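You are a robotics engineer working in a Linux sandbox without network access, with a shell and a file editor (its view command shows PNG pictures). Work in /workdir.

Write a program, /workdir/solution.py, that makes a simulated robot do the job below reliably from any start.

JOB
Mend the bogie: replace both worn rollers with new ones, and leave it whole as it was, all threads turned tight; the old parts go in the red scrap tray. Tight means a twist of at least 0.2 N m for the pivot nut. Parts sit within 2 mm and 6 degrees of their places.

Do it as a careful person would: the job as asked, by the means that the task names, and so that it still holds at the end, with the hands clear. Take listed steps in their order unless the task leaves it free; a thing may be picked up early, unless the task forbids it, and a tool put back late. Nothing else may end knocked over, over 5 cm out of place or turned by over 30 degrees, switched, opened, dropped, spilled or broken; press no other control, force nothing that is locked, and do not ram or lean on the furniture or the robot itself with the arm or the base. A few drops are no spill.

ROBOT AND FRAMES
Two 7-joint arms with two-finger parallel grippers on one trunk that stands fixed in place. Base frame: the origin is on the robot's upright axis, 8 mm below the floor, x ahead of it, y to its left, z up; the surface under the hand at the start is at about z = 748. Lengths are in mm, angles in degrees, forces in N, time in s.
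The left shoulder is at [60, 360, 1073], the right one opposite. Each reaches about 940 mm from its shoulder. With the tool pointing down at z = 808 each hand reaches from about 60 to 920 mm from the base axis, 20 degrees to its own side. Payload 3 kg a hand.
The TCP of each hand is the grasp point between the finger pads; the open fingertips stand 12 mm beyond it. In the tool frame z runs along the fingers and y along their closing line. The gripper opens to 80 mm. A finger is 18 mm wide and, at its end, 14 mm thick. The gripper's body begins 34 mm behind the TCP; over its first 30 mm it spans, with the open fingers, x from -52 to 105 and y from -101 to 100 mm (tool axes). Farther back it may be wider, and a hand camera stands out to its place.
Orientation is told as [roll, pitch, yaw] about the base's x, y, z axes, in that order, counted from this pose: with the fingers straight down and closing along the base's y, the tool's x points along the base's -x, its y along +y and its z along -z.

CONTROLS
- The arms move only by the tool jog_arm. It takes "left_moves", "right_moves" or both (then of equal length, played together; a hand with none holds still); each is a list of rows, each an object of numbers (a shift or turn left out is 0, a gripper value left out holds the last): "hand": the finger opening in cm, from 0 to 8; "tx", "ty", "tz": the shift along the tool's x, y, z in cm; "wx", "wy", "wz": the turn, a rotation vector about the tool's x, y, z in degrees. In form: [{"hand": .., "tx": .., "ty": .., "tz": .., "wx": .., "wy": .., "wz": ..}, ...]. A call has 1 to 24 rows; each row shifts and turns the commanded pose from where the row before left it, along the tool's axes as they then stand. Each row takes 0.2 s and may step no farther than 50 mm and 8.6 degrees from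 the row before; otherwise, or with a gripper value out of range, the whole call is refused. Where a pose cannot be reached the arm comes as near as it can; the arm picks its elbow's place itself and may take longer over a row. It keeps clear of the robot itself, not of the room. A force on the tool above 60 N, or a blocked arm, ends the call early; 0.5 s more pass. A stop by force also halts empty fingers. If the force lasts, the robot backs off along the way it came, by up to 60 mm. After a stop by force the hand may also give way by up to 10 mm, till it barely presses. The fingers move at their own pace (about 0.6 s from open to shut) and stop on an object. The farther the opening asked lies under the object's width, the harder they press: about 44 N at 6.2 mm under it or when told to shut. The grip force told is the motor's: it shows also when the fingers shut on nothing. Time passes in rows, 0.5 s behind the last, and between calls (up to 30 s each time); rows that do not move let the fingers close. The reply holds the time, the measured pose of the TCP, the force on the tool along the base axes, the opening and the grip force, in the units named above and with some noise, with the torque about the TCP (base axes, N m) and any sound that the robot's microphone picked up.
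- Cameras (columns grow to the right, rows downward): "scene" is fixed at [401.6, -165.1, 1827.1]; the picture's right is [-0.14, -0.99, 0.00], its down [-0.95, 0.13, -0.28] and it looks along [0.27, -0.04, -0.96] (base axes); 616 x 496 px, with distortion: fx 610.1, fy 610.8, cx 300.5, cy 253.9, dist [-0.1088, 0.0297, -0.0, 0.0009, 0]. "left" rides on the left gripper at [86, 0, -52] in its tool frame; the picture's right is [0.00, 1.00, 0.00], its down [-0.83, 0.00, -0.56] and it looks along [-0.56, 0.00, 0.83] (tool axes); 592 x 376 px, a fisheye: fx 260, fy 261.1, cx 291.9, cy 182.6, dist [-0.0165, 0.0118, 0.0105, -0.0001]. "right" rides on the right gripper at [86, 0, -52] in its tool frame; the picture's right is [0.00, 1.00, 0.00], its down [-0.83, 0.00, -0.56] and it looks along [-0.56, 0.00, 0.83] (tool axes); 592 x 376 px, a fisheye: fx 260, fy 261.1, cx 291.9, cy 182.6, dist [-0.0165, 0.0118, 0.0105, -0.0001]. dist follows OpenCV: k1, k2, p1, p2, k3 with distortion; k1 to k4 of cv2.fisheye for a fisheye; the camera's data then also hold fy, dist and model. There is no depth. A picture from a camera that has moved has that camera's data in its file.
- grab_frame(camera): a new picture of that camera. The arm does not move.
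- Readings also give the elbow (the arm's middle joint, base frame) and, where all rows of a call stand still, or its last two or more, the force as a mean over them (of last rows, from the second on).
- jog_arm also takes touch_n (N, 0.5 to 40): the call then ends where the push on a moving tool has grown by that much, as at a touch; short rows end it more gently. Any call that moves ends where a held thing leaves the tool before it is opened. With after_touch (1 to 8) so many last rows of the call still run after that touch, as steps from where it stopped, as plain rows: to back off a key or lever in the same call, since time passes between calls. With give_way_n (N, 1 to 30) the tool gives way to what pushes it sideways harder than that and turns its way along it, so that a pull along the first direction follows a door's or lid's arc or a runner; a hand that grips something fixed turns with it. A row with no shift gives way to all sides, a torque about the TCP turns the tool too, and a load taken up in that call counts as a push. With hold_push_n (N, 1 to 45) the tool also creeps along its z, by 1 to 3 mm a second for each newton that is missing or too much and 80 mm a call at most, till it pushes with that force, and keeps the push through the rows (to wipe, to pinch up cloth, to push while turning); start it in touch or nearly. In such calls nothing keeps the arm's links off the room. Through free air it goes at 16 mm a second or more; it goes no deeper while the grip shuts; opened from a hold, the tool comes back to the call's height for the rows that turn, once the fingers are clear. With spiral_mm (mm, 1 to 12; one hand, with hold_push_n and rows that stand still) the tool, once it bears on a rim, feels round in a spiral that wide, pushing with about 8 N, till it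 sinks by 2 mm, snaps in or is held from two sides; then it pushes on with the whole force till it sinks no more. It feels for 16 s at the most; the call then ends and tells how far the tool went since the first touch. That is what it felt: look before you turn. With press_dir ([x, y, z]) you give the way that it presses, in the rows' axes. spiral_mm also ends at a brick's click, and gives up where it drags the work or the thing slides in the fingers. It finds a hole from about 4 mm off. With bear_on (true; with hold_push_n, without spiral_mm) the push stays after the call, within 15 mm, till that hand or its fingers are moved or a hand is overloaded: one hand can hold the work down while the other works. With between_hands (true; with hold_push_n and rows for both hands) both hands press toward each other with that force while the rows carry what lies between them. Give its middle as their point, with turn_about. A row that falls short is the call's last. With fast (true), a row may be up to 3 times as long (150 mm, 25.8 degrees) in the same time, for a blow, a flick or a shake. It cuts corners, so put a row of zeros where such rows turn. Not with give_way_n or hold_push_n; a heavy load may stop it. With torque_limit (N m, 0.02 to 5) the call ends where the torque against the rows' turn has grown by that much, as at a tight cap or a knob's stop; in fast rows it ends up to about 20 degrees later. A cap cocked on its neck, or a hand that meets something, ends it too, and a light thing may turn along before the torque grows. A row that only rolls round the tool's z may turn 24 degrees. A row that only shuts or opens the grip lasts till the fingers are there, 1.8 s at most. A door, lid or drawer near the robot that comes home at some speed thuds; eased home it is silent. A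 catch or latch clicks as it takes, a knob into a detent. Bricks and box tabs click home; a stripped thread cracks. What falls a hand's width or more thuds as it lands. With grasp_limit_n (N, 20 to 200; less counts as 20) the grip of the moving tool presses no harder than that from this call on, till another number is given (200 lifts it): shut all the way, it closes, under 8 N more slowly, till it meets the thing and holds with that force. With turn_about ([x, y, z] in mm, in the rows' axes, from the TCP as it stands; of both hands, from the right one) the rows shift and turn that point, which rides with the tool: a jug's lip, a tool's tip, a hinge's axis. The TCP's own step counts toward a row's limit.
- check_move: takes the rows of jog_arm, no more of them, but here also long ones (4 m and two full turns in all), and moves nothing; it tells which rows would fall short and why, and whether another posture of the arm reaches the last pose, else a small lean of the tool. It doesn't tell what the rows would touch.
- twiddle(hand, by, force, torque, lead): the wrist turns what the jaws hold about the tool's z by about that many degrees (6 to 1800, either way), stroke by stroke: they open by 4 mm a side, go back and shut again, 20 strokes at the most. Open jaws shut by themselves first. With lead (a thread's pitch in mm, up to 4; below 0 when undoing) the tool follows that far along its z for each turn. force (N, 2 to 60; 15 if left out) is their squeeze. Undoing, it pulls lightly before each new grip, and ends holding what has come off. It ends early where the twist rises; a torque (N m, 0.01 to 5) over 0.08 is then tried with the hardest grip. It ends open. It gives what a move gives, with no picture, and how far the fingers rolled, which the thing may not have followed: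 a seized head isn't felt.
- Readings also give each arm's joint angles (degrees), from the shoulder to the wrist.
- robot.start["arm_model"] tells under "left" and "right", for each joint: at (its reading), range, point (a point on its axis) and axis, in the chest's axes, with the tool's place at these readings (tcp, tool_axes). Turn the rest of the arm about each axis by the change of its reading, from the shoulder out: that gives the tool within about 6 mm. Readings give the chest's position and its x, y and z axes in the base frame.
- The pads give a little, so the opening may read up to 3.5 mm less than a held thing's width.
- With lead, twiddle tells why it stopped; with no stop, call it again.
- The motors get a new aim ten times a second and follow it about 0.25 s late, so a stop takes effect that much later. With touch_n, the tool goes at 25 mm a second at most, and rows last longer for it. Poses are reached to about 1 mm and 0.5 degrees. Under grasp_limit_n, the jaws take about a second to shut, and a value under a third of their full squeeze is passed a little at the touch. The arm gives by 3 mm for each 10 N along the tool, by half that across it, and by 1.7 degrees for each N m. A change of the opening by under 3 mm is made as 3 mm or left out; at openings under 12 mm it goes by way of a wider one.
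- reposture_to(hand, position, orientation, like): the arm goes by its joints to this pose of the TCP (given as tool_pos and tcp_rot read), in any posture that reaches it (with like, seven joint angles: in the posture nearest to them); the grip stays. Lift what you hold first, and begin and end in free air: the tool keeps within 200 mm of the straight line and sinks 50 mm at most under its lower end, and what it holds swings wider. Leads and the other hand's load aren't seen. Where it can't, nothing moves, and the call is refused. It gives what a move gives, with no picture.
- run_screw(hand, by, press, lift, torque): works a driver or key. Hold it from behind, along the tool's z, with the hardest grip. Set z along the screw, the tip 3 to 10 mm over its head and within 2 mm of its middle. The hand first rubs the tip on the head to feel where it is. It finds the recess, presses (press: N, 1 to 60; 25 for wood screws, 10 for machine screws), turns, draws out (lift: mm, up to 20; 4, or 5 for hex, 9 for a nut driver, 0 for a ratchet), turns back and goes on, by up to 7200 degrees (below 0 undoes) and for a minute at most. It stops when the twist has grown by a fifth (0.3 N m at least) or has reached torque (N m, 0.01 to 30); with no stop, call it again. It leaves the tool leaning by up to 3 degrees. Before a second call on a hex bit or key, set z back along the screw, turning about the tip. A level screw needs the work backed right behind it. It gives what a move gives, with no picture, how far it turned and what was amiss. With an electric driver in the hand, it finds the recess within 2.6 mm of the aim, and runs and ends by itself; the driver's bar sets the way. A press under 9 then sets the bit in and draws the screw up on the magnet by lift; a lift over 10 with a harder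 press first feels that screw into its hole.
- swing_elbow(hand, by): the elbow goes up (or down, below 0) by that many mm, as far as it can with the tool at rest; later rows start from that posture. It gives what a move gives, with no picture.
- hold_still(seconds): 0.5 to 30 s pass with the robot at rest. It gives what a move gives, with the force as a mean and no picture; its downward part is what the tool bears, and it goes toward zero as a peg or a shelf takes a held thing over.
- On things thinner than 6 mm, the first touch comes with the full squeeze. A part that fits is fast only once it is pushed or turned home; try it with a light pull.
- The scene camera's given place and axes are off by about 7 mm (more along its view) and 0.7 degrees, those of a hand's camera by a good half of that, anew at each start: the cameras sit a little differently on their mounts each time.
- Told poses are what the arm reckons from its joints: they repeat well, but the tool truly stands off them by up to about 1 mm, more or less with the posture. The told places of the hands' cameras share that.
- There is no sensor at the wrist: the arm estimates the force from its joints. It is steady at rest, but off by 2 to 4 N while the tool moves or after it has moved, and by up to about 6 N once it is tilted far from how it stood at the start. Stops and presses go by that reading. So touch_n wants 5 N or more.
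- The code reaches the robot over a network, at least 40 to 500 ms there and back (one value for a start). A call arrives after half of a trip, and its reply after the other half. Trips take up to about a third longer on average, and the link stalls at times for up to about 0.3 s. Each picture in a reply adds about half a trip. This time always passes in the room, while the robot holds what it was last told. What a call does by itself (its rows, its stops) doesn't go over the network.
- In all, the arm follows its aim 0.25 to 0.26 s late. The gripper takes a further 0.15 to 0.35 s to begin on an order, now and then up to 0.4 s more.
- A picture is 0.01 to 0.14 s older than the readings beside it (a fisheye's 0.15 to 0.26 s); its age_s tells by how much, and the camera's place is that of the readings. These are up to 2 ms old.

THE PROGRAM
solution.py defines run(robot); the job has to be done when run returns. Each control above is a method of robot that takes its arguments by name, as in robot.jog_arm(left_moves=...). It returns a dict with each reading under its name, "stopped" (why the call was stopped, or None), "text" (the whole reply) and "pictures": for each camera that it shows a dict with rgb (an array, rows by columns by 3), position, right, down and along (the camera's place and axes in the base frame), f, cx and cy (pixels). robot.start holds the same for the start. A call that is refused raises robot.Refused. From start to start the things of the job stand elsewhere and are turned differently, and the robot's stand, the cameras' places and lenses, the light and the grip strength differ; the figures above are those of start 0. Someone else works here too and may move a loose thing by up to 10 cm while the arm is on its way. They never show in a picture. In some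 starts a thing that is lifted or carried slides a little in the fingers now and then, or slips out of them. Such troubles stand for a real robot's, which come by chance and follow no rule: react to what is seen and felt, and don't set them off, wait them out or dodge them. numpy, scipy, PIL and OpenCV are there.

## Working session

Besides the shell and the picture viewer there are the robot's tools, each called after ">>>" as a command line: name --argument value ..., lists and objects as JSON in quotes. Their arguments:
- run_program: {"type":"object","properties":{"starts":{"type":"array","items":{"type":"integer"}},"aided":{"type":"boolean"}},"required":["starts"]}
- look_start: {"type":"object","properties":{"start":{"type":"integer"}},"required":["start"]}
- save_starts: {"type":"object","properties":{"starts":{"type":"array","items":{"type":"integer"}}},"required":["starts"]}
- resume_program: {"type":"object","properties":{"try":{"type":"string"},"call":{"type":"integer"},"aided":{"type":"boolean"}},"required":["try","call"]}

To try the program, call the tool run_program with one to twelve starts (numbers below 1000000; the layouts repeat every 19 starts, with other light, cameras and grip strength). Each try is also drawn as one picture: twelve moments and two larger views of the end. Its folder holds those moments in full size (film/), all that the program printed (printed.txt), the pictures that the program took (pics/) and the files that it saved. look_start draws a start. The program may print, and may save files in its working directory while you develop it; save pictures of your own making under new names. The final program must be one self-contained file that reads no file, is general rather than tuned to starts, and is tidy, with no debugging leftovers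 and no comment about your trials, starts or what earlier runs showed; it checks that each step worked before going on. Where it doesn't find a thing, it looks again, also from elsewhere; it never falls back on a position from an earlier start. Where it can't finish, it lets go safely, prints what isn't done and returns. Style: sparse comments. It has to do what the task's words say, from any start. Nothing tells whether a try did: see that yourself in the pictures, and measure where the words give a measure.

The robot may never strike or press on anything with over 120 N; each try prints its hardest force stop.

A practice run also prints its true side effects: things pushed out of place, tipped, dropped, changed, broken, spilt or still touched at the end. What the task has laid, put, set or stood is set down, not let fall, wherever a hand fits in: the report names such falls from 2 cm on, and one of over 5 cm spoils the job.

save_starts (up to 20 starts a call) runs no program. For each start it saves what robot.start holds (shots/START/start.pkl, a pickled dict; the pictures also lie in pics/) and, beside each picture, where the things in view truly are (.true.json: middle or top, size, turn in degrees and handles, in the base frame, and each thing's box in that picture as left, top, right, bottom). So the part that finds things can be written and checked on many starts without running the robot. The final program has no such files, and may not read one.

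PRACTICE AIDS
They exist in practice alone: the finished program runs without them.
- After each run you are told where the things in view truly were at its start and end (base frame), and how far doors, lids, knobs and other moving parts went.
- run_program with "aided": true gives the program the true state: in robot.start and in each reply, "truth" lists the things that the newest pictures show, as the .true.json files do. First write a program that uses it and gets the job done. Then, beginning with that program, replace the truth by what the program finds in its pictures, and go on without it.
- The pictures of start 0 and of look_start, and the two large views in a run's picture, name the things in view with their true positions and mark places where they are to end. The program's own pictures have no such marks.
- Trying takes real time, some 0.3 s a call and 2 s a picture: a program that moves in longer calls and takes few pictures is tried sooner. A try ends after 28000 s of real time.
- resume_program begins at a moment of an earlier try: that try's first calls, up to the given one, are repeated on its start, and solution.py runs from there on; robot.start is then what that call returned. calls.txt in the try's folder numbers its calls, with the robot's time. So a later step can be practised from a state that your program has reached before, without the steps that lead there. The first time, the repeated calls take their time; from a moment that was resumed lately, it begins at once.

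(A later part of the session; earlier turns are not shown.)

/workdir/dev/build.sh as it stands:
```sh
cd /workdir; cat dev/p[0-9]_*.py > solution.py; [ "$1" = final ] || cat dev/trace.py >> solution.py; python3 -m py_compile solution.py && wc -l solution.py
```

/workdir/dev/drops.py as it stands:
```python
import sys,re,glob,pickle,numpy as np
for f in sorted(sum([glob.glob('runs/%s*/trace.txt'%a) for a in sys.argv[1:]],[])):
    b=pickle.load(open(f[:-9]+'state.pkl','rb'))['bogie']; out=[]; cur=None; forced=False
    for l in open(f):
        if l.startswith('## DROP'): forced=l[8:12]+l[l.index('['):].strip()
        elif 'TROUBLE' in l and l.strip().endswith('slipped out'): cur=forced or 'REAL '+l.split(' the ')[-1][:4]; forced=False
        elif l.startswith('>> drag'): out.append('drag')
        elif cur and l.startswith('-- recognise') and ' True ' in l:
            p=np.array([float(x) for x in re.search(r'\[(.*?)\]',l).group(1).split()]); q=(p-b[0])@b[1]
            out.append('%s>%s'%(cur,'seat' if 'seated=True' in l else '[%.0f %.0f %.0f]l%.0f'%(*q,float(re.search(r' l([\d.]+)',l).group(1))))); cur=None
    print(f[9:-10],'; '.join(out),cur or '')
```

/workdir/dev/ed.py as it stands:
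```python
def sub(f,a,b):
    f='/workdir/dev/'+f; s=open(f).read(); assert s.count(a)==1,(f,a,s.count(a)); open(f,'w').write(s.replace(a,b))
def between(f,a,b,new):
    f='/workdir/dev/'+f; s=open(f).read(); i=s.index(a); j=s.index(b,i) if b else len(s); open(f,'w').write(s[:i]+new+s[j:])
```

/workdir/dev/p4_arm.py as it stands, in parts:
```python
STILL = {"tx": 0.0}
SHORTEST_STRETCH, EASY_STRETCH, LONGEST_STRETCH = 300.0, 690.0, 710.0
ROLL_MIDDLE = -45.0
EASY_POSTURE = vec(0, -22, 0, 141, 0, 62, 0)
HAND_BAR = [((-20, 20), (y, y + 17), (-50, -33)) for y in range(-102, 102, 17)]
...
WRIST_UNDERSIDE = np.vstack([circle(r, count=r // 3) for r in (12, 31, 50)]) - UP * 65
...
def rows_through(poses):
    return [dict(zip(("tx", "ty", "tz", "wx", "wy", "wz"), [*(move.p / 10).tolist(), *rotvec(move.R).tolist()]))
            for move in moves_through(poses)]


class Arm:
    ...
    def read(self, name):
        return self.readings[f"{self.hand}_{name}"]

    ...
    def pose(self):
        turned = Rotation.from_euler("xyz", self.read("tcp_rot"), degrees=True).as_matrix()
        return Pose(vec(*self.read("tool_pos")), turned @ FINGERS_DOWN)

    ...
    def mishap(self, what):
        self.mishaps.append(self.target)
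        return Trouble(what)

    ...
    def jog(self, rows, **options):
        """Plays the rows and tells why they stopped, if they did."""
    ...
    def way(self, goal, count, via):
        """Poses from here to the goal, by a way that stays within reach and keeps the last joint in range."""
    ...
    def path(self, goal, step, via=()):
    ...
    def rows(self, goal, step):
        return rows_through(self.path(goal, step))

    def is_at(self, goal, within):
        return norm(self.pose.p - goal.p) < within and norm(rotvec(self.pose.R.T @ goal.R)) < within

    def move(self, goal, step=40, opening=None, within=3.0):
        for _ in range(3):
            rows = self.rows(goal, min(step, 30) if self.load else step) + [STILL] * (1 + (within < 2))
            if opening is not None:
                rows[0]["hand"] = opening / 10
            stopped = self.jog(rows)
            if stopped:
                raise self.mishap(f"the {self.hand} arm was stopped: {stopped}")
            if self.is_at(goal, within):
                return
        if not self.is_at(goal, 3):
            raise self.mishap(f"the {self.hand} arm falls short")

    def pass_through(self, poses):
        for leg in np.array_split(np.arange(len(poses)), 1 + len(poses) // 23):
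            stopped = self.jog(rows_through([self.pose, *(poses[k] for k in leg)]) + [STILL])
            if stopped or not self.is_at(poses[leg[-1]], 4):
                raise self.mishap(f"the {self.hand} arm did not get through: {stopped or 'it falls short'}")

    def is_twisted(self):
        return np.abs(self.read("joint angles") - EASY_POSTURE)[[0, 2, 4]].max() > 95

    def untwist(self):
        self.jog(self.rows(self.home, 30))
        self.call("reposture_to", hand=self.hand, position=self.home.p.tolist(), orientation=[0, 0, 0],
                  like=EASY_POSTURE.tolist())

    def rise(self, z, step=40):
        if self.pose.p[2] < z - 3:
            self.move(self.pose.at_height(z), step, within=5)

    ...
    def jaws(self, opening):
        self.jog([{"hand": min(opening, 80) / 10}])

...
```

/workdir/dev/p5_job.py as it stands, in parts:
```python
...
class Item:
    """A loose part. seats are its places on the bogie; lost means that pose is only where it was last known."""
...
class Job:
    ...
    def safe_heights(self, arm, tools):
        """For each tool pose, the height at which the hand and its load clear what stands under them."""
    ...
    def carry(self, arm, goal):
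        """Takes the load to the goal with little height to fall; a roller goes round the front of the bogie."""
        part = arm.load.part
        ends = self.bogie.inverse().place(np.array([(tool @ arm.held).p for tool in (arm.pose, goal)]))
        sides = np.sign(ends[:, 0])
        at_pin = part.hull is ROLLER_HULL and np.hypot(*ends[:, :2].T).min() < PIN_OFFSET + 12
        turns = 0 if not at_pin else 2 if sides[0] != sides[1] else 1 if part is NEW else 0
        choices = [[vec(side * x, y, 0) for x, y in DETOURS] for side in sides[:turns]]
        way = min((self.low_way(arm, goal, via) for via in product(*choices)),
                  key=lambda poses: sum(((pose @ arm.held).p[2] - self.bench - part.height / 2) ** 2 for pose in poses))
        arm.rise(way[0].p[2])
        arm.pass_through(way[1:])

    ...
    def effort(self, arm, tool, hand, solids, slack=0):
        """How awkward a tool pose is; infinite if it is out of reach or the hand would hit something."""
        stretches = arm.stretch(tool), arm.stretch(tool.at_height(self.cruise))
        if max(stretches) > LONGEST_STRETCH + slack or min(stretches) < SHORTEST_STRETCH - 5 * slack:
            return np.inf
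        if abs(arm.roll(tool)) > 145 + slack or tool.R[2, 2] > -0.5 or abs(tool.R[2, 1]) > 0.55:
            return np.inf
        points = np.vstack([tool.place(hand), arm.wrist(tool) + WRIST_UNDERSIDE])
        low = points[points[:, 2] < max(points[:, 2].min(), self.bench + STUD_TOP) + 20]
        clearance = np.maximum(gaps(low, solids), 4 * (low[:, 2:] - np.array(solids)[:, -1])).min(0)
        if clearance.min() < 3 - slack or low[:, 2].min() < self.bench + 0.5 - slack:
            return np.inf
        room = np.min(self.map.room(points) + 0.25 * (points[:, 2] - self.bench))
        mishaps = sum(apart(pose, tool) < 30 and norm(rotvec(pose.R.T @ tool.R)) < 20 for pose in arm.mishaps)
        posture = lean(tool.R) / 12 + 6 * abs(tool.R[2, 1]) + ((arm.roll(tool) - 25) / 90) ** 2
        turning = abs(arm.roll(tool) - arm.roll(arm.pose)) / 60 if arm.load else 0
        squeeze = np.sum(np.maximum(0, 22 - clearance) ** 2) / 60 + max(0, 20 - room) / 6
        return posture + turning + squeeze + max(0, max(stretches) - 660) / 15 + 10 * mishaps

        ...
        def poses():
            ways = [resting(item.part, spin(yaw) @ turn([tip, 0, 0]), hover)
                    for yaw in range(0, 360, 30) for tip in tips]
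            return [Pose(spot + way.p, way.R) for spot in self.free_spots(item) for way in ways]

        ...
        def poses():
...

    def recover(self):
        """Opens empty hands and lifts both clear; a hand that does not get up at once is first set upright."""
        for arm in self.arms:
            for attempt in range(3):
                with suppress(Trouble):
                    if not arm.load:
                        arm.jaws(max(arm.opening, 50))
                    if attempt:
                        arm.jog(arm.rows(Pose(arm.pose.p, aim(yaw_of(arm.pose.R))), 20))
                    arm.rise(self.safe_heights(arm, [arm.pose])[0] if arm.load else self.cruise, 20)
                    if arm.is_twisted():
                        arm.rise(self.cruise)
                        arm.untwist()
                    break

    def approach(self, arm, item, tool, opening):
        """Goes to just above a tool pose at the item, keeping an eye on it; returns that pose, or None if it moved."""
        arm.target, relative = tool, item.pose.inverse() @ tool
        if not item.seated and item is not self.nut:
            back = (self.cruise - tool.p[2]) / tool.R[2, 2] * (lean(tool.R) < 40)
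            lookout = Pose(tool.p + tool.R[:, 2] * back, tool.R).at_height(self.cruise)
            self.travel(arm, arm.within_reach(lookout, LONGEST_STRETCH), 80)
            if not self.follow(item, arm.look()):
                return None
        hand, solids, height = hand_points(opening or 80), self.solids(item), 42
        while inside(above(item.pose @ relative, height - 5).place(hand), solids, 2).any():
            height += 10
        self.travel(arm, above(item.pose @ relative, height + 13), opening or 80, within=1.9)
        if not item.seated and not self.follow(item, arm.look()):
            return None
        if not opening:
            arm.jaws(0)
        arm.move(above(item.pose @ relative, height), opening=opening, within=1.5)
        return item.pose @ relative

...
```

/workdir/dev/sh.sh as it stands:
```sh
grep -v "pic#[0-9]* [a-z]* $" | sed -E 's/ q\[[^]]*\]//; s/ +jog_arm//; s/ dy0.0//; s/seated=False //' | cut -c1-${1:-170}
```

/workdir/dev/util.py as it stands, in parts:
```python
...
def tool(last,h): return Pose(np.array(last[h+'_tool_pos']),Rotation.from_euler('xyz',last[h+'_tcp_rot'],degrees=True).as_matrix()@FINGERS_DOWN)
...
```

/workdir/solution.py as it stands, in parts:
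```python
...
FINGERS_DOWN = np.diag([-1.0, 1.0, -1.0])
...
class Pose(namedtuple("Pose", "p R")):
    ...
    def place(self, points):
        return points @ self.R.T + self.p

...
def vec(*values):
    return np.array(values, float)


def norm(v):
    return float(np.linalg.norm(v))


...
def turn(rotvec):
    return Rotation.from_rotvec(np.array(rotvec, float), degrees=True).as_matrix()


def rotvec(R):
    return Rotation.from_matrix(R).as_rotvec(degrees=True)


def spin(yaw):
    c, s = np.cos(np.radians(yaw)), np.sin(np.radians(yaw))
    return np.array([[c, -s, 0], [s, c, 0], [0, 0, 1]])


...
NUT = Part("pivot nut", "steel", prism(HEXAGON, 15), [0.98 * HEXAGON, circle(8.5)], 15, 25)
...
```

>>> resume_program --try "041_start51" --call 194 --aided true

```text
start 51: the program ran to its end; ended at 550 s after 12 calls; force stops 0; side effects: lr nut is still touched; picture: runs/047_start51/film.png
truly, at the start (base frame, mm): side plate middle [768.0, -119.0, 839.0], turned -97.0 degrees; new roller middle [866.0, -32.0, 765.0], turned -17.0 degrees; new roller middle [710.0, 183.0, 765.0], turned -158.0 degrees; pivot nut middle [768.0, -119.0, 854.0], turned 64.0 degrees; worn roller middle [773.0, -71.0, 803.0], turned -97.0 degrees; worn roller middle [762.0, -167.0, 803.0], turned -97.0 degrees; red scrap tray top [757.0, -339.0, 739.0], turned -97.0 degrees
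truly, at the end (base frame, mm): side plate middle [768.0, -119.0, 839.0], turned -97.0 degrees; new roller middle [866.0, -32.0, 765.0], turned -17.0 degrees; new roller middle [710.0, 183.0, 765.0], turned -158.0 degrees; pivot nut middle [585.0, -365.0, 889.0], turned -46.0 degrees; worn roller middle [773.0, -71.0, 803.0], turned -97.0 degrees; worn roller middle [762.0, -167.0, 803.0], turned -97.0 degrees; red scrap tray top [757.0, -339.0, 739.0], turned -97.0 degrees; red steel tray middle [757.0, -339.0, 753.0], turned -97.0 degrees; hand cleaner tin middle [849.0, -672.0, 776.0], turned -118.0 degrees
[(array([ 479.6,  399.9, 1079.4]), [12.2, -23.3, -16.4, 140.6, -7.1, 61.9, 0.5], 80.0), (array([ 578.6, -375.6,  896.6]), [-45.5, 35.2, 36.1, 107.3, -164.4, -32.9, -90.9], 24.1)]
['row 1 (row 1: joint 5, 6 at its end (1 is at the shoulder); short by 14.0 mm and 1.0 degrees)']
The bogie is mended.
```

>>> resume_program --try "041_start182" --call 279 --aided true

```text
start 182: the program ran to its end; ended at 733 s after 15 calls; force stops 0; side effects: none; picture: runs/048_start182/film.png
truly, at the start (base frame, mm): side plate middle [760.0, -116.0, 839.0], turned -94.0 degrees; new roller middle [651.0, -13.0, 765.0], turned -66.0 degrees; new roller middle [764.0, 181.0, 765.0], turned 65.0 degrees; pivot nut middle [760.0, -116.0, 854.0], turned -16.0 degrees; worn roller middle [764.0, -68.0, 803.0], turned -94.0 degrees; worn roller middle [756.0, -164.0, 803.0], turned -94.0 degrees; red scrap tray top [758.0, -337.0, 739.0], turned -94.0 degrees
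truly, at the end (base frame, mm): side plate middle [760.0, -116.0, 839.0], turned -94.0 degrees; new roller middle [651.0, -13.0, 765.0], turned -65.0 degrees; new roller middle [764.0, 181.0, 765.0], turned 65.0 degrees; pivot nut middle [594.0, -177.0, 748.0], turned -49.0 degrees; worn roller middle [764.0, -68.0, 803.0], turned -94.0 degrees; worn roller middle [756.0, -164.0, 803.0], turned -94.0 degrees; red scrap tray top [758.0, -337.0, 739.0], turned -94.0 degrees; red steel tray middle [758.0, -337.0, 753.0], turned -94.0 degrees; wheel leaflet middle [1031.0, -220.0, 867.0], turned -85.0 degrees
[(array([ 590.2, -183.9,  895. ]), [37.7, 60.7, 32.6, 62.2, -74.6, 86.2, -59.0], 50.4), (array([ 478.3, -400.2, 1078.7]), [-12.4, -22.6, 6.4, 141.0, 2.9, 61.5, -7.9], 79.7)]
['row 1 (row 1: the arm would meet the other arm; short by 20.0 mm and 0.0 degrees)']
The bogie is mended.
```

```bash
cd /workdir; cut -c1-160 runs/047_start51/trace.txt; cut -c1-160 runs/048_start182/trace.txt
```

```text
>> recover 
1   jog_arm t539 l [479.9 399.8 1079.3] [-0.1 0.0 0.1] w80.0 F[-2 1 -1] q[12 -23 -16 141 -7 62 0]  
2   jog_arm t540 r [588.7 -384.6 805.1] [0.4 38.7 -116.3] w24.1 F[0 -0 -2] q[-49 55 36 98 -162 -33 -105]  
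3   jog_arm t542 r [587.4 -383.7 821.0] [0.9 38.9 -116.5] w24.1 F[-0 1 -0] q[-51 53 38 100 -163 -33 -104]  
4   jog_arm t542 r [586.3 -381.7 840.0] [1.8 38.7 -116.5] w24.1 F[0 1 -1] q[-51 50 39 102 -162 -33 -103]  
5   jog_arm t544 r [584.9 -380.4 839.0] [2.1 32.2 -116.8] w24.1 F[0 3 -1] q[-44 45 33 103 -163 -32 -97]  
6   jog_arm t544 r [583.9 -379.6 849.8] [2.1 32.3 -116.8] w24.1 F[-0 2 -1] q[-44 44 34 103 -163 -33 -97]  
7   jog_arm t546 r [583.6 -380.0 859.6] [2.6 32.5 -117.0] w24.1 F[1 1 -1] q[-45 42 34 104 -162 -33 -97]  
8   jog_arm t546 r [582.5 -378.8 867.5] [3.2 32.7 -116.8] w24.1 F[2 2 -1] q[-46 41 35 105 -162 -33 -97]  
9   jog_arm t547 r [581.9 -377.6 866.7] [3.6 29.7 -117.0] w24.1 F[1 2 -2] q[-42 39 32 105 -163 -33 -94]  
10   jog_arm t548 r [580.4 -376.8 877.1] [4.0 30.0 -116.8] w24.1 F[1 -0 -2] q[-43 38 33 106 -162 -33 -94]  
11   jog_arm t549 r [579.5 -376.8 885.3] [4.0 30.0 -117.3] w24.1 F[1 3 -1] q[-43 36 33 106 -162 -33 -94]  
12   jog_arm t550 r [578.6 -375.6 896.6] [5.1 29.9 -116.8] w24.1 F[0 3 -2] q[-46 35 36 107 -164 -33 -91]  
>> recover 
1   jog_arm t720 l [590.3 -183.8 895.0] [-0.1 46.8 -140.0] w50.4 F[1 0 2] q[38 61 33 62 -75 86 -59]  
2   jog_arm t721 l [590.2 -183.9 895.0] [-0.1 46.8 -140.0] w50.4 F[1 0 2] q[38 61 33 62 -75 86 -59]  
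3   jog_arm t722 l [590.2 -183.9 895.0] [-0.1 46.8 -140.0] w50.4 F[1 0 2] q[38 61 33 62 -75 86 -59]  
4   jog_arm t723 l [590.3 -183.8 895.0] [-0.1 46.8 -140.0] w50.4 F[1 0 2] q[38 61 33 62 -75 86 -59]  
5   jog_arm t724 l [590.2 -183.9 895.0] [-0.1 46.8 -140.0] w50.4 F[1 0 2] q[38 61 33 62 -75 86 -59]  
6   jog_arm t725 l [590.2 -183.9 895.0] [-0.1 46.8 -140.0] w50.4 F[1 0 2] q[38 61 33 62 -75 86 -59]  
7   jog_arm t726 l [590.3 -183.8 895.0] [-0.1 46.8 -140.0] w50.4 F[1 0 2] q[38 61 33 62 -75 86 -59]  
8   jog_arm t727 l [590.2 -183.9 895.0] [-0.1 46.8 -140.0] w50.4 F[1 0 2] q[38 61 33 62 -75 86 -59]  
9   jog_arm t728 l [590.3 -183.8 895.0] [-0.1 46.8 -140.0] w50.4 F[1 0 2] q[38 61 33 62 -75 86 -59]  
10   jog_arm t729 l [590.3 -183.8 895.0] [-0.1 46.8 -140.0] w50.4 F[1 0 2] q[38 61 33 62 -75 86 -59]  
11   jog_arm t730 l [590.2 -183.9 895.0] [-0.1 46.8 -140.0] w50.4 F[1 0 2] q[38 61 33 62 -75 86 -59]  
12   jog_arm t730 l [590.3 -183.8 895.0] [-0.1 46.8 -140.0] w50.4 F[1 0 2] q[38 61 33 62 -75 86 -59]  
13   jog_arm t732 l [590.2 -183.9 895.0] [-0.1 46.8 -140.0] w50.4 F[1 0 2] q[38 61 33 62 -75 86 -59]  
14   jog_arm t732 l [590.3 -183.8 895.0] [-0.1 46.8 -140.0] w50.4 F[1 0 2] q[38 61 33 62 -75 86 -59]  
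15   jog_arm t733 r [478.3 -400.2 1078.7] [0.1 0.0 -0.1] w79.7 F[-3 -1 1] q[-12 -23 6 141 3 62 -8]  
```

```bash
cd /workdir; grep -c "falls short" runs/0[1-4]*/trace.txt | grep -v ":0"; echo; grep -c "reposture_to" runs/0[1-4]*/trace.txt | grep -v ":0"; grep -l reposture runs/0*/calls.txt
```

```text
runs/011_start1/trace.txt:1
runs/014_start13/trace.txt:1
runs/014_start7/trace.txt:5
runs/017_start0/trace.txt:1
runs/017_start16/trace.txt:1
runs/018_start23/trace.txt:5
runs/021_start17/trace.txt:2
runs/041_start182/trace.txt:4
runs/041_start51/trace.txt:7
runs/041_start8/trace.txt:1
runs/042_start182/trace.txt:1

runs/017_start0/trace.txt:1
runs/017_start1/trace.txt:1
runs/017_start12/trace.txt:1
runs/017_start16/trace.txt:1
runs/017_start2/trace.txt:1
runs/017_start3/trace.txt:1
runs/017_start5/trace.txt:1
runs/017_start6/trace.txt:1
runs/017_start8/trace.txt:1
runs/017_start9/trace.txt:1
runs/020_start10/trace.txt:3
runs/020_start3/trace.txt:1
runs/020_start4/trace.txt:1
runs/021_start0/trace.txt:1
runs/021_start17/trace.txt:2
runs/021_start23/trace.txt:1
runs/023_start24/trace.txt:3
runs/028_start32/trace.txt:1
runs/036_start165/trace.txt:1
runs/036_start208/trace.txt:1
runs/036_start51/trace.txt:1
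runs/039_start0/trace.txt:6
runs/039_start15/trace.txt:5
runs/039_start17/trace.txt:4
runs/039_start18/trace.txt:2
runs/039_start2/trace.txt:3
runs/039_start4/trace.txt:4
runs/039_start5/trace.txt:1
runs/039_start6/trace.txt:1
runs/039_start7/trace.txt:3
runs/039_start9/trace.txt:5
runs/040_start400/trace.txt:48
runs/041_start121/trace.txt:1
runs/041_start143/trace.txt:1
runs/041_start158/trace.txt:1
runs/041_start182/trace.txt:2
runs/041_start400/trace.txt:2
runs/041_start51/trace.txt:1
runs/041_start8/trace.txt:1
runs/042_start182/trace.txt:3
runs/043_start51/trace.txt:1
runs/044_start182/trace.txt:1
runs/045_start51/trace.txt:1
runs/046_start182/trace.txt:1
runs/017_start0/calls.txt
runs/017_start1/calls.txt
runs/017_start12/calls.txt
runs/017_start16/calls.txt
runs/017_start2/calls.txt
runs/017_start3/calls.txt
runs/017_start5/calls.txt
runs/017_start6/calls.txt
runs/017_start8/calls.txt
runs/017_start9/calls.txt
runs/020_start10/calls.txt
runs/020_start3/calls.txt
runs/020_start4/calls.txt
runs/021_start0/calls.txt
runs/021_start17/calls.txt
runs/021_start23/calls.txt
runs/023_start24/calls.txt
runs/028_start32/calls.txt
runs/036_start165/calls.txt
runs/036_start208/calls.txt
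runs/036_start51/calls.txt
runs/037_start302/calls.txt
runs/039_start0/calls.txt
runs/039_start15/calls.txt
runs/039_start17/calls.txt
runs/039_start18/calls.txt
runs/039_start2/calls.txt
runs/039_start4/calls.txt
runs/039_start5/calls.txt
runs/039_start6/calls.txt
runs/039_start7/calls.txt
runs/039_start9/calls.txt
runs/040_start400/calls.txt
runs/041_start121/calls.txt
runs/041_start143/calls.txt
runs/041_start158/calls.txt
runs/041_start182/calls.txt
runs/041_start400/calls.txt
runs/041_start51/calls.txt
runs/041_start8/calls.txt
runs/042_start182/calls.txt
runs/043_start51/calls.txt
runs/044_start182/calls.txt
runs/046_start182/calls.txt
runs/048_start182/calls.txt
```

```bash
cd /workdir; cat > dev/t.py <<'E'
import sys; sys.path.insert(0,'dev')
from ed import *
between('p5_job.py','    def recover(self):','    def approach(','''    def recover(self):
        """Opens empty hands and lifts both clear, even if a load is lost on the way."""
        for arm in self.arms:
            for _ in range(3):
                with suppress(Trouble):
                    if not arm.load:
                        arm.jaws(max(arm.opening, 50))
                    arm.rise(self.safe_heights(arm, [arm.pose])[0] if arm.load else self.cruise, 20)
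                    if arm.is_twisted():
                        arm.rise(self.cruise)
                        arm.untwist()
                    break

''')
between('p4_arm.py','    def pass_through(self','    def is_twisted','''    def pass_through(self, poses):
        """Goes on from the first pose through the others, and comes back if the arm gets to its limits."""
        for leg in np.array_split(np.arange(1, len(poses)), 1 + len(poses) // 23):
            stopped = self.jog(rows_through([self.pose, *(poses[k] for k in leg)]) + [STILL])
            if stopped:
                raise self.mishap(f"the {self.hand} arm was stopped: {stopped}")
            if not self.is_at(poses[leg[-1]], 4):
                reached = int(np.argmin([self.miss(pose) for pose in poses]))
                self.jog(self.rows(poses[reached], 20) + rows_through(poses[reached::-1]))
                raise self.mishap(f"the {self.hand} arm falls short")

''')
between('p4_arm.py','    def is_at(self','    def move(','''    def miss(self, goal):
        return max(norm(self.pose.p - goal.p), norm(rotvec(self.pose.R.T @ goal.R)))

    def is_at(self, goal, within):
        return self.miss(goal) < within

''')
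sub('p4_arm.py','ROLL_MIDDLE = -45.0\n','FARTHEST_ACROSS = 160.0\nROLL_MIDDLE = -45.0\n')
sub('p5_job.py','''            return np.inf
        points = np.vstack([tool.place(hand), arm.wrist(tool) + WRIST_UNDERSIDE])
        low =''','''            return np.inf
        wrist = arm.wrist(tool)
        if wrist[1] * arm.side < -FARTHEST_ACROSS - 3 * slack:
            return np.inf
        points = np.vstack([tool.place(hand), wrist + WRIST_UNDERSIDE])
        low =''')
E
python3 dev/t.py; sh dev/build.sh; cat >> solution.py <<'E'


def _exp(j):
    j.bench=735; j.bogie=Pose(vec(768,-119,735),spin(83)); j.map=type('M',(),{'room':lambda s,p:np.full(len(p),99.)})()
    a=j.arms[1]
    a.load=Item(NUT,a.pose); a.held=Pose(vec(7,0,12),turn([0,-150,0])); a.span=a.opening
    R=Rotation.from_euler('xyz',[0,46.8,-100],degrees=True).as_matrix()@FINGERS_DOWN
    try: j.carry(a,Pose(vec(588,-405,775),R))
    except Trouble as e: print(e); j.recover()
    a.rise(935)
    print([(x.pose.p,x.read('joint angles'),x.opening) for x in j.arms])
Job.steps=lambda j:[('exp',lambda:_exp(j))]
Job.withdraw=lambda j:0
E
```

```text
1655 solution.py
```

>>> resume_program --try "041_start51" --call 191 --aided true

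```text
start 51: the program ran to its end; ended at 536 s after 5 calls; force stops 0; side effects: lr nut is still touched; picture: runs/049_start51/film.png
truly, at the start (base frame, mm): side plate middle [768.0, -119.0, 839.0], turned -97.0 degrees; new roller middle [866.0, -32.0, 765.0], turned -17.0 degrees; new roller middle [710.0, 183.0, 765.0], turned -158.0 degrees; pivot nut middle [768.0, -119.0, 854.0], turned 64.0 degrees; worn roller middle [773.0, -71.0, 803.0], turned -97.0 degrees; worn roller middle [762.0, -167.0, 803.0], turned -97.0 degrees; red scrap tray top [757.0, -339.0, 739.0], turned -97.0 degrees
truly, at the end (base frame, mm): side plate middle [768.0, -119.0, 839.0], turned -97.0 degrees; new roller middle [866.0, -32.0, 765.0], turned -17.0 degrees; new roller middle [710.0, 183.0, 765.0], turned -158.0 degrees; pivot nut middle [474.0, -400.0, 1068.0], turned 63.0 degrees; worn roller middle [773.0, -71.0, 803.0], turned -97.0 degrees; worn roller middle [762.0, -167.0, 803.0], turned -97.0 degrees; red scrap tray top [757.0, -339.0, 739.0], turned -97.0 degrees; red steel tray middle [757.0, -339.0, 753.0], turned -97.0 degrees
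REFUSED jog_arm row 1 steps farther than a row can; nothing moved
jog_arm was refused: row 1 steps farther than a row can; nothing moved
[(array([ 479.8,  400.2, 1079.3]), [12.2, -23.3, -16.5, 140.7, -7.1, 61.9, 0.5], 80.0), (array([ 480.1, -400.4, 1080.1]), [-2.0, -22.3, -3.2, 140.6, -1.2, 61.6, -4.5], 24.1)]
The bogie is mended.
```

```bash
cd /workdir; cut -c1-160 runs/049_start51/trace.txt
```

```text
REFUSED jog_arm row 1 steps farther than a row can; nothing moved
>> recover 
1   jog_arm t528 l [479.8 400.2 1079.3] [-0.1 0.0 0.1] w80.0 F[0 2 -1] q[12 -23 -16 141 -7 62 0]  
2   jog_arm t530 r [606.7 -158.8 934.3] [-0.3 -30.0 0.3] w24.1 F[-0 2 -2] q[-25 16 42 131 -71 18 78]  
3   jog_arm t534 r [480.2 -399.9 1080.1] [0.1 -0.2 0.1] w24.1 F[1 2 -1] q[-39 -26 31 140 15 63 -18]  
4   reposture_to t536 r [480.1 -400.4 1080.1] [0.1 -0.1 0.0] w24.1 F[0 2 -0] q[-2 -22 -3 141 -1 62 -4] {'position': [480.0, -400.0, 1080.0], 'orientation': [0, 
```

```bash
cd /workdir; sed -i 's/arm.pass_through(way\[1:\])/arm.pass_through(way)/' dev/p5_job.py solution.py; grep -n "pass_through" solution.py
```

```text
738:    def pass_through(self, poses):
968:        arm.pass_through(way)
```

>>> resume_program --try "041_start51" --call 191 --aided true

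```text
start 51: the program ran to its end; ended at 550 s after 6 calls; force stops 0; side effects: lr nut is still touched; picture: runs/050_start51/film.png
truly, at the start (base frame, mm): side plate middle [768.0, -119.0, 839.0], turned -97.0 degrees; new roller middle [866.0, -32.0, 765.0], turned -17.0 degrees; new roller middle [710.0, 183.0, 765.0], turned -158.0 degrees; pivot nut middle [768.0, -119.0, 854.0], turned 64.0 degrees; worn roller middle [773.0, -71.0, 803.0], turned -97.0 degrees; worn roller middle [762.0, -167.0, 803.0], turned -97.0 degrees; red scrap tray top [757.0, -339.0, 739.0], turned -97.0 degrees
truly, at the end (base frame, mm): side plate middle [768.0, -119.0, 839.0], turned -97.0 degrees; new roller middle [866.0, -32.0, 765.0], turned -17.0 degrees; new roller middle [710.0, 183.0, 765.0], turned -158.0 degrees; pivot nut middle [607.0, -159.0, 921.0], turned 59.0 degrees; worn roller middle [773.0, -71.0, 803.0], turned -97.0 degrees; worn roller middle [762.0, -167.0, 803.0], turned -97.0 degrees; red scrap tray top [757.0, -339.0, 739.0], turned -97.0 degrees; red steel tray middle [757.0, -339.0, 753.0], turned -97.0 degrees
the right arm falls short
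[(array([ 479.9,  400.1, 1079.2]), [12.1, -23.2, -16.4, 140.7, -7.1, 61.9, 0.5], 80.0), (array([ 605.9, -159.1,  934.8]), [60.1, 14.6, -41.6, 137.5, -23.8, 3.6, 45.2], 24.1)]
The bogie is mended.
```

```bash
cd /workdir; cut -c1-160 runs/050_start51/trace.txt
```

```text
1   jog_arm t532 r [597.3 -281.5 772.7] [-0.2 8.4 129.8] w24.1 F[2 0 -2] q[-44 48 51 123 -74 42 -71]  
2   jog_arm t537 r [587.5 -389.1 767.8] [0.3 42.2 -115.6] w24.1 F[1 2 -0] q[-52 63 37 95 -163 -33 -110]  
3   jog_arm t543 r [599.1 -252.8 772.8] [-0.5 -0.4 99.5] w24.1 F[0 -0 0] q[-34 43 42 122 -52 35 -54]  
4   jog_arm t547 r [606.8 -159.4 798.4] [-0.5 -30.1 0.8] w24.1 F[2 2 -1] q[52 37 -33 133 -20 -14 50]  
>> recover 
5   jog_arm t548 l [479.8 400.1 1079.3] [-0.1 0.0 0.1] w80.0 F[-1 -2 -3] q[12 -23 -16 141 -7 62 0]  
6   jog_arm t550 r [605.9 -159.1 934.8] [-0.4 -30.2 0.3] w24.1 F[1 3 -0] q[60 15 -42 138 -24 4 45]  
```

```bash
cd /workdir; sh dev/build.sh
```

```text
1655 solution.py
```

>>> run_program --starts '[400,411,412,413,414,415,416,417,418,419,420,421]' --aided true

```text
start 400: the program ran to its end; ended at 731 s after 245 calls; force stops 0; side effects: none; picture: runs/051_start400/film.png
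truly, at the start (base frame, mm): side plate middle [756.0, 94.0, 842.0], turned -85.0 degrees; new roller middle [646.0, 251.0, 768.0], turned -109.0 degrees; new roller middle [800.0, 271.0, 768.0], turned 84.0 degrees; pivot nut middle [756.0, 94.0, 854.0], turned -85.0 degrees; worn roller middle [752.0, 142.0, 806.0], turned -85.0 degrees; worn roller middle [761.0, 46.0, 806.0], turned -85.0 degrees; red scrap tray top [792.0, -123.0, 742.0], turned -85.0 degrees; red steel tray middle [792.0, -123.0, 756.0], turned -85.0 degrees
truly, at the end (base frame, mm): side plate middle [757.0, 94.0, 842.0], turned -85.0 degrees; new roller middle [761.0, 46.0, 806.0], turned -134.0 degrees; new roller middle [752.0, 142.0, 806.0], turned 59.0 degrees; pivot nut middle [756.0, 94.0, 854.0], turned -156.0 degrees; worn roller middle [787.0, -72.0, 772.0], turned -88.0 degrees; worn roller middle [797.0, -177.0, 772.0], turned -70.0 degrees; red scrap tray top [792.0, -124.0, 742.0], turned -85.0 degrees
The bogie is mended.

start 411: the program ran to its end; ended at 771 s after 275 calls; force stops 0; side effects: none; picture: runs/051_start411/film.png
truly, at the start (base frame, mm): side plate middle [768.0, -54.0, 851.0], turned -87.0 degrees; new roller middle [756.0, 102.0, 777.0], turned 79.0 degrees; new roller middle [749.0, 262.0, 777.0], turned 144.0 degrees; pivot nut middle [768.0, -54.0, 867.0], turned 78.0 degrees; worn roller middle [766.0, -6.0, 815.0], turned -87.0 degrees; worn roller middle [770.0, -102.0, 815.0], turned -87.0 degrees; red scrap tray top [793.0, -273.0, 751.0], turned -87.0 degrees; red steel tray middle [793.0, -273.0, 765.0], turned -87.0 degrees
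truly, at the end (base frame, mm): side plate middle [768.0, -54.0, 851.0], turned -87.0 degrees; new roller middle [766.0, -6.0, 815.0], turned 66.0 degrees; new roller middle [770.0, -102.0, 815.0], turned 161.0 degrees; pivot nut middle [768.0, -54.0, 864.0], turned -40.0 degrees; worn roller middle [793.0, -221.0, 781.0], turned -117.0 degrees; worn roller middle [795.0, -326.0, 781.0], turned -72.0 degrees; red scrap tray top [793.0, -273.0, 751.0], turned -87.0 degrees
t456 TROUBLE follow the pivot nut is no longer where it was
The bogie is mended.

start 412: the program ran to its end; ended at 768 s after 269 calls; force stops 0; side effects: none; picture: runs/051_start412/film.png
truly, at the start (base frame, mm): side plate middle [768.0, -119.0, 839.0], turned -97.0 degrees; new roller middle [866.0, -32.0, 765.0], turned -17.0 degrees; new roller middle [710.0, 183.0, 765.0], turned -158.0 degrees; pivot nut middle [768.0, -119.0, 854.0], turned 64.0 degrees; worn roller middle [773.0, -71.0, 803.0], turned -97.0 degrees; worn roller middle [762.0, -167.0, 803.0], turned -97.0 degrees; red scrap tray top [757.0, -339.0, 739.0], turned -97.0 degrees; red steel tray middle [757.0, -339.0, 753.0], turned -97.0 degrees
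truly, at the end (base frame, mm): side plate middle [768.0, -119.0, 839.0], turned -97.0 degrees; new roller middle [762.0, -167.0, 803.0], turned 36.0 degrees; new roller middle [773.0, -71.0, 803.0], turned -161.0 degrees; pivot nut middle [768.0, -119.0, 851.0], turned -55.0 degrees; worn roller middle [764.0, -288.0, 769.0], turned -97.0 degrees; worn roller middle [749.0, -392.0, 769.0], turned -111.0 degrees; red scrap tray top [758.0, -339.0, 739.0], turned -97.0 degrees; red steel tray middle [758.0, -339.0, 753.0], turned -97.0 degrees
The bogie is mended.

start 413: the program ran to its end; ended at 678 s after 235 calls; force stops 0; side effects: none; picture: runs/051_start413/film.png
truly, at the start (base frame, mm): side plate middle [757.0, -96.0, 853.0], turned -94.0 degrees; new roller middle [846.0, 51.0, 779.0], turned -41.0 degrees; new roller middle [619.0, -12.0, 779.0], turned 90.0 degrees; pivot nut middle [757.0, -96.0, 869.0], turned 91.0 degrees; worn roller middle [761.0, -48.0, 817.0], turned -94.0 degrees; worn roller middle [754.0, -144.0, 817.0], turned -94.0 degrees; red scrap tray top [757.0, -316.0, 753.0], turned -94.0 degrees
truly, at the end (base frame, mm): side plate middle [757.0, -96.0, 853.0], turned -94.0 degrees; new roller middle [761.0, -48.0, 817.0], turned -105.0 degrees; new roller middle [754.0, -144.0, 817.0], turned -19.0 degrees; pivot nut middle [757.0, -96.0, 865.0], turned -108.0 degrees; worn roller middle [754.0, -367.0, 783.0], turned -124.0 degrees; worn roller middle [787.0, -268.0, 783.0], turned -34.0 degrees; red scrap tray top [757.0, -316.0, 753.0], turned -94.0 degrees; red steel tray middle [757.0, -316.0, 767.0], turned -94.0 degrees
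The bogie is mended.

start 414: the program ran to its end; ended at 774 s after 270 calls; force stops 0; side effects: none; picture: runs/051_start414/film.png
truly, at the start (base frame, mm): side plate middle [773.0, -78.0, 844.0], turned -91.0 degrees; new roller middle [814.0, 115.0, 770.0], turned 128.0 degrees; new roller middle [639.0, 200.0, 770.0], turned -115.0 degrees; pivot nut middle [773.0, -78.0, 859.0], turned 121.0 degrees; worn roller middle [774.0, -30.0, 808.0], turned -91.0 degrees; worn roller middle [772.0, -126.0, 808.0], turned -91.0 degrees; red scrap tray top [784.0, -298.0, 744.0], turned -91.0 degrees; red steel tray middle [784.0, -298.0, 758.0], turned -91.0 degrees
truly, at the end (base frame, mm): side plate middle [773.0, -78.0, 844.0], turned -91.0 degrees; new roller middle [775.0, -30.0, 808.0], turned 112.0 degrees; new roller middle [772.0, -126.0, 808.0], turned 172.0 degrees; pivot nut middle [773.0, -78.0, 856.0], turned 14.0 degrees; worn roller middle [786.0, -246.0, 774.0], turned -121.0 degrees; worn roller middle [783.0, -351.0, 774.0], turned -61.0 degrees; red scrap tray top [785.0, -298.0, 744.0], turned -91.0 degrees
The bogie is mended.

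start 415: the program ran to its end; ended at 717 s after 249 calls; force stops 0; side effects: none; picture: runs/051_start415/film.png
truly, at the start (base frame, mm): side plate middle [780.0, -147.0, 837.0], turned -95.0 degrees; new roller middle [813.0, 127.0, 763.0], turned -104.0 degrees; new roller middle [824.0, 25.0, 763.0], turned 112.0 degrees; pivot nut middle [780.0, -147.0, 849.0], turned -95.0 degrees; worn roller middle [785.0, -99.0, 801.0], turned -95.0 degrees; worn roller middle [776.0, -195.0, 801.0], turned -95.0 degrees; red scrap tray top [774.0, -367.0, 737.0], turned -95.0 degrees
truly, at the end (base frame, mm): side plate middle [781.0, -147.0, 837.0], turned -96.0 degrees; new roller middle [785.0, -99.0, 801.0], turned -140.0 degrees; new roller middle [776.0, -195.0, 801.0], turned 120.0 degrees; pivot nut middle [780.0, -147.0, 849.0], turned -53.0 degrees; worn roller middle [781.0, -316.0, 767.0], turned -126.0 degrees; worn roller middle [769.0, -420.0, 767.0], turned -110.0 degrees; red scrap tray top [775.0, -368.0, 737.0], turned -96.0 degrees; red steel tray middle [775.0, -368.0, 751.0], turned -96.0 degrees
The bogie is mended.

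start 416: the program ran to its end; ended at 712 s after 255 calls; force stops 0; side effects: none; picture: runs/051_start416/film.png
truly, at the start (base frame, mm): side plate middle [744.0, -16.0, 844.0], turned -91.0 degrees; new roller middle [904.0, 265.0, 770.0], turned -65.0 degrees; new roller middle [724.0, 204.0, 770.0], turned -61.0 degrees; pivot nut middle [744.0, -16.0, 857.0], turned 40.0 degrees; worn roller middle [745.0, 32.0, 808.0], turned -91.0 degrees; worn roller middle [744.0, -64.0, 808.0], turned -91.0 degrees; red scrap tray top [756.0, -236.0, 744.0], turned -91.0 degrees; red steel tray middle [756.0, -236.0, 758.0], turned -91.0 degrees
truly, at the end (base frame, mm): side plate middle [745.0, -16.0, 844.0], turned -91.0 degrees; new roller middle [745.0, 32.0, 808.0], turned -111.0 degrees; new roller middle [744.0, -64.0, 808.0], turned -122.0 degrees; pivot nut middle [744.0, -16.0, 857.0], turned -109.0 degrees; worn roller middle [759.0, -183.0, 774.0], turned -121.0 degrees; worn roller middle [759.0, -289.0, 774.0], turned -60.0 degrees; red scrap tray top [757.0, -236.0, 744.0], turned -91.0 degrees
The bogie is mended.

start 417: the program ran to its end; ended at 947 s after 330 calls; force stops 0; side effects: none; picture: runs/051_start417/film.png
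truly, at the start (base frame, mm): side plate middle [772.0, -219.0, 844.0], turned -95.0 degrees; new roller middle [770.0, -64.0, 770.0], turned -120.0 degrees; new roller middle [836.0, 40.0, 770.0], turned 162.0 degrees; pivot nut middle [772.0, -219.0, 858.0], turned 138.0 degrees; worn roller middle [776.0, -171.0, 808.0], turned -95.0 degrees; worn roller middle [767.0, -267.0, 808.0], turned -95.0 degrees; red scrap tray top [767.0, -439.0, 744.0], turned -95.0 degrees
truly, at the end (base frame, mm): side plate middle [772.0, -219.0, 844.0], turned -95.0 degrees; new roller middle [777.0, -171.0, 808.0], turned -96.0 degrees; new roller middle [768.0, -266.0, 808.0], turned -166.0 degrees; pivot nut middle [772.0, -219.0, 857.0], turned 122.0 degrees; worn roller middle [761.0, -491.0, 774.0], turned -125.0 degrees; worn roller middle [799.0, -390.0, 774.0], turned -65.0 degrees; red scrap tray top [767.0, -439.0, 744.0], turned -95.0 degrees; red steel tray middle [767.0, -439.0, 758.0], turned -95.0 degrees
The bogie is mended.

start 418: the program ran to its end; ended at 673 s after 229 calls; force stops 0; side effects: none; picture: runs/051_start418/film.png
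truly, at the start (base frame, mm): side plate middle [740.0, -228.0, 852.0], turned -97.0 degrees; new roller middle [660.0, -120.0, 778.0], turned -164.0 degrees; new roller middle [831.0, -90.0, 778.0], turned -111.0 degrees; pivot nut middle [740.0, -228.0, 865.0], turned -97.0 degrees; worn roller middle [745.0, -181.0, 816.0], turned -97.0 degrees; worn roller middle [734.0, -276.0, 816.0], turned -97.0 degrees; red scrap tray top [728.0, -449.0, 752.0], turned -97.0 degrees; red steel tray middle [728.0, -449.0, 766.0], turned -97.0 degrees
truly, at the end (base frame, mm): side plate middle [740.0, -229.0, 852.0], turned -97.0 degrees; new roller middle [745.0, -181.0, 816.0], turned -111.0 degrees; new roller middle [734.0, -276.0, 816.0], turned -73.0 degrees; pivot nut middle [740.0, -228.0, 865.0], turned -114.0 degrees; worn roller middle [735.0, -397.0, 782.0], turned -128.0 degrees; worn roller middle [723.0, -502.0, 782.0], turned -111.0 degrees; red scrap tray top [729.0, -449.0, 752.0], turned -97.0 degrees; red steel tray middle [729.0, -449.0, 766.0], turned -97.0 degrees
The bogie is mended.

start 419: the program ran to its end; ended at 835 s after 262 calls; force stops 0; side effects: none; picture: runs/051_start419/film.png
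truly, at the start (base frame, mm): side plate middle [756.0, 94.0, 842.0], turned -85.0 degrees; new roller middle [646.0, 251.0, 768.0], turned -109.0 degrees; new roller middle [800.0, 271.0, 768.0], turned 84.0 degrees; pivot nut middle [756.0, 94.0, 854.0], turned -85.0 degrees; worn roller middle [752.0, 142.0, 806.0], turned -85.0 degrees; worn roller middle [761.0, 46.0, 806.0], turned -85.0 degrees; red scrap tray top [792.0, -123.0, 742.0], turned -85.0 degrees; red steel tray middle [792.0, -123.0, 756.0], turned -85.0 degrees
truly, at the end (base frame, mm): side plate middle [756.0, 94.0, 842.0], turned -85.0 degrees; new roller middle [761.0, 46.0, 806.0], turned -149.0 degrees; new roller middle [752.0, 142.0, 806.0], turned 59.0 degrees; pivot nut middle [756.0, 94.0, 854.0], turned 16.0 degrees; worn roller middle [788.0, -73.0, 772.0], turned -85.0 degrees; worn roller middle [800.0, -178.0, 772.0], turned -84.0 degrees; red scrap tray top [792.0, -124.0, 742.0], turned -85.0 degrees
The bogie is mended.

start 420: the program ran to its end; ended at 734 s after 244 calls; force stops 0; side effects: none; picture: runs/051_start420/film.png
truly, at the start (base frame, mm): side plate middle [775.0, -38.0, 834.0], turned -96.0 degrees; new roller middle [699.0, 156.0, 760.0], turned 174.0 degrees; new roller middle [824.0, 199.0, 760.0], turned -71.0 degrees; pivot nut middle [775.0, -38.0, 847.0], turned -2.0 degrees; worn roller middle [781.0, 9.0, 798.0], turned -96.0 degrees; worn roller middle [770.0, -86.0, 798.0], turned -96.0 degrees; red scrap tray top [766.0, -259.0, 734.0], turned -96.0 degrees; red steel tray middle [766.0, -259.0, 748.0], turned -96.0 degrees
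truly, at the end (base frame, mm): side plate middle [776.0, -39.0, 834.0], turned -96.0 degrees; new roller middle [770.0, -86.0, 798.0], turned -178.0 degrees; new roller middle [780.0, 9.0, 798.0], turned -123.0 degrees; pivot nut middle [775.0, -38.0, 847.0], turned -112.0 degrees; worn roller middle [775.0, -207.0, 764.0], turned -112.0 degrees; worn roller middle [761.0, -311.0, 764.0], turned -81.0 degrees; red scrap tray top [768.0, -259.0, 734.0], turned -96.0 degrees
The bogie is mended.

start 421: the program ran to its end; ended at 887 s after 295 calls; force stops 0; side effects: none; picture: runs/051_start421/film.png
truly, at the start (base frame, mm): side plate middle [778.0, 70.0, 841.0], turned -84.0 degrees; new roller middle [620.0, 100.0, 767.0], turned 15.0 degrees; new roller middle [671.0, 337.0, 767.0], turned 16.0 degrees; pivot nut middle [778.0, 70.0, 854.0], turned -84.0 degrees; worn roller middle [773.0, 118.0, 805.0], turned -84.0 degrees; worn roller middle [782.0, 22.0, 805.0], turned -84.0 degrees; red scrap tray top [814.0, -148.0, 741.0], turned -84.0 degrees; red steel tray middle [814.0, -148.0, 755.0], turned -84.0 degrees
truly, at the end (base frame, mm): side plate middle [778.0, 70.0, 841.0], turned -85.0 degrees; new roller middle [773.0, 118.0, 805.0], turned 5.0 degrees; new roller middle [782.0, 22.0, 805.0], turned -23.0 degrees; pivot nut middle [778.0, 70.0, 854.0], turned -38.0 degrees; worn roller middle [771.0, -89.0, 771.0], turned -71.0 degrees; worn roller middle [820.0, -202.0, 771.0], turned -82.0 degrees; red scrap tray top [814.0, -148.0, 741.0], turned -84.0 degrees
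The bogie is mended.
```

```bash
cd /workdir; mkdir -p dev/bak8; cp dev/p[0-9]_*.py dev/bak8/; grep -H "TROUBLE" runs/051_*/trace.txt | cut -c6-150; python3 dev/drops.py 051; grep -B5 -A12 "TROUBLE in follow" runs/051_start411/trace.txt | sh dev/sh.sh; grep -h "follow pivot" runs/051_*/trace.txt | grep -o "co[0-9.]*" | sort | head -3;  grep -h "see_nut" runs/051_*/trace.txt | grep -o "ag[0-9.]*" | sort | head -3; grep -c twiddle runs/051_*/trace.txt | cut -c10-
```

```text
051_start411/trace.txt:!! TROUBLE in follow : the pivot nut is no longer where it was
051_start412/trace.txt:!! TROUBLE in put : the new roller slipped out
051_start414/trace.txt:!! TROUBLE in put : the new roller slipped out
051_start417/trace.txt:!! TROUBLE in put : the new roller slipped out
051_start417/trace.txt:!! TROUBLE in put : the side plate slipped out
051_start417/trace.txt:!! TROUBLE in put : the side plate slipped out
051_start421/trace.txt:!! TROUBLE in pick : the worn roller slipped out
051_start421/trace.txt:!! TROUBLE in pick : the worn roller slipped out
start400  
start411  
start412 REAL new >[323 162 32]l7 
start413  
start414 REAL new >[185 143 30]l0 
start415  
start416  
start417 REAL new >[257 -12 30]l0; REAL side>[60 119 5]l0; REAL side>[77 131 5]l0 
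start418  
start419  
start420  
start421 REAL worn>seat; REAL worn>seat 
-- best_grip right [628.3 -133.7 761.5] yaw 29 tilt 0
186 t451 r [768.1 -54.4 947.6] [0.0 0.2 91.5] w70.5 F[-0 -0 -1]  
187 t454 r [627.9 -133.9 946.7] [0.0 0.0 28.5] w50.4 F[1 -0 -0]  
188 t456 r [628.6 -133.3 817.0] [0.0 0.0 28.6] w50.4 F[2 -1 0]  
189   pic#47 right pivot nut [657 -209 755] y-29 t0
!! TROUBLE in follow : the pivot nut is no longer where it was
>> recover 
190 t458 l [480.7 399.8 1081.0] [-0.1 0.0 -0.1] w79.8 F[-2 1 1]  
191 t459 r [628.6 -133.2 817.0] [0.0 0.0 28.6] w50.4 F[2 -1 0]  
192 t461 r [628.7 -132.7 946.9] [0.1 0.0 28.6] w50.4 F[-0 -2 -0]  
>> find pivot nut
193 t465 r [636.0 -170.9 956.9] [0.1 -10.0 102.0] w80.1 F[-0 -1 -1]  
195 t469 r [593.8 -146.9 957.0] [-0.2 -10.4 21.6] w80.1 F[1 -2 -0]  
197 t473 r [608.6 -101.6 957.2] [-0.2 -9.6 -58.2] w80.1 F[2 -0 -2]  
-- sits_at pivot nut False [769.0 -54.5 878.4] y88.0 l0.0 ag0.31 co0.07 ERR [112.0 154.5 123.4] dy-3.0 tilt0
co0.48
co0.50
co0.50
ag0.72
ag0.73
ag0.76
start400/trace.txt:6
start411/trace.txt:5
start412/trace.txt:5
start413/trace.txt:5
start414/trace.txt:5
start415/trace.txt:6
start416/trace.txt:6
start417/trace.txt:6
start418/trace.txt:5
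start419/trace.txt:7
start420/trace.txt:6
start421/trace.txt:6
```

```bash
cd /workdir; sh dev/build.sh final; awk 'length>120{print FILENAME":"FNR": "length}' solution.py; python3 -m pyflakes solution.py 2>&1 | head; python3 - <<'E'
import re,ast
s=open('solution.py').read()
t=ast.parse(s)
names=set()
for n in ast.walk(t):
    if isinstance(n,(ast.FunctionDef,ast.ClassDef)): names.add(n.name)
    if isinstance(n,ast.Name) and isinstance(n.ctx,ast.Store): names.add(n.id)
    if isinstance(n,ast.Attribute) and isinstance(n.ctx,ast.Store): names.add(n.attr)
    if isinstance(n,ast.arg): names.add(n.arg)
    if isinstance(n,ast.alias): names.add(n.asname or n.name)
print('used once:',[n for n in names if len(re.findall(r'\b'+n+r'\b',s))<2])
for f in ast.walk(t):
    if isinstance(f,ast.FunctionDef):
        loads={n.id for n in ast.walk(f) if isinstance(n,ast.Name) and isinstance(n.ctx,ast.Load)}
        st={n.id for n in ast.walk(f) if isinstance(n,ast.Name) and isinstance(n.ctx,ast.Store)}|{a.arg for a in f.args.args}
        u=st-loads-{'_','self'}
        if u: print(f.name,u)
print(re.findall(r'\n\n\n\n+',s).__len__(),'triple blanks')
E
grep -n "#" solution.py; grep -n "print\|open(\|truth\|import" solution.py; sed -n 98,108p solution.py; sed -n 216,224p solution.py; sed -n 566,576p solution.py
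```

```text
1582 solution.py
python3.13: No module named pyflakes
used once: ['__matmul__', 'run']
0 triple blanks
104:# Sizes in mm; heights are counted from the bench.
115:# A part's z is along its hole. Rims are the edges on its end faces; width is what the jaws close on.
814:# Where an item is to go: poses() lists the choices, entry is how far it slides over a pin, watch is an item to be
815:# looked at first, toll weighs against a mere stop on the way, and hover is the room left for the fingers under it.
921:    # Getting about
995:    # Finding things
1145:    # Choosing grips and places
1279:    # Moving parts
1433:    # The nut
1520:    # The job
2:from collections import namedtuple
3:from contextlib import suppress
4:from itertools import product, takewhile
6:import cv2
7:import numpy as np
8:from scipy import ndimage
9:from scipy.spatial.transform import Rotation
1568:                print(f"The {arm.hand} arm could not withdraw: {trouble}.")
1579:        print("The bogie is mended.")
1581:        print(f"Stopped because {trouble}. Not done: {'; '.join(name for name, _ in steps)}.")

def lattice(*spans, step):
    """Points that fill a box, corners included."""
    return np.array(list(product(*(np.linspace(a, b, 1 + int(np.ceil(abs(b - a) / step))) for a, b in spans))))


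# Sizes in mm; heights are counted from the bench.
BENCH = 748.0
PIN_OFFSET = 48.0
ROLLER_SEAT = 38.0
PLATE_TOP = 109.0
    bolts = [solid(bogie, z + 13, 8, offset=corner) for corner in product((-63, 63), (-44, 44))]
    stud = [solid(bogie, z + STUD_TOP, 9), solid(bogie, z + PLATE_TOP - PLATE.height, 11)]
    beam, block = solid(bogie, z + ROLLER_SEAT - 1, 20, (PIN_OFFSET - 2, 0)), solid(bogie, z + 26, 0, (35, 40))
    return [*pins, *bolts, *stud, beam, block, solid(bogie, z + 7, 0, (75, 57))]


def ramp(x, low, high):
    return np.clip((x - low) / (high - low), 0, 1)

        return self.distance[self.cell(points)]

    def holds(self, point):
        return self.surface[self.cell(point)]


STILL = {"tx": 0.0}
SHORTEST_STRETCH, EASY_STRETCH, LONGEST_STRETCH = 300.0, 690.0, 710.0
FARTHEST_ACROSS = 160.0
ROLL_MIDDLE = -45.0
EASY_POSTURE = vec(0, -22, 0, 141, 0, 62, 0)
```

```bash
cd /workdir; cp solution.py dev/final_052.py; md5sum solution.py
```

```text
c9ed067c79594374400ba16e5be89062  solution.py
```

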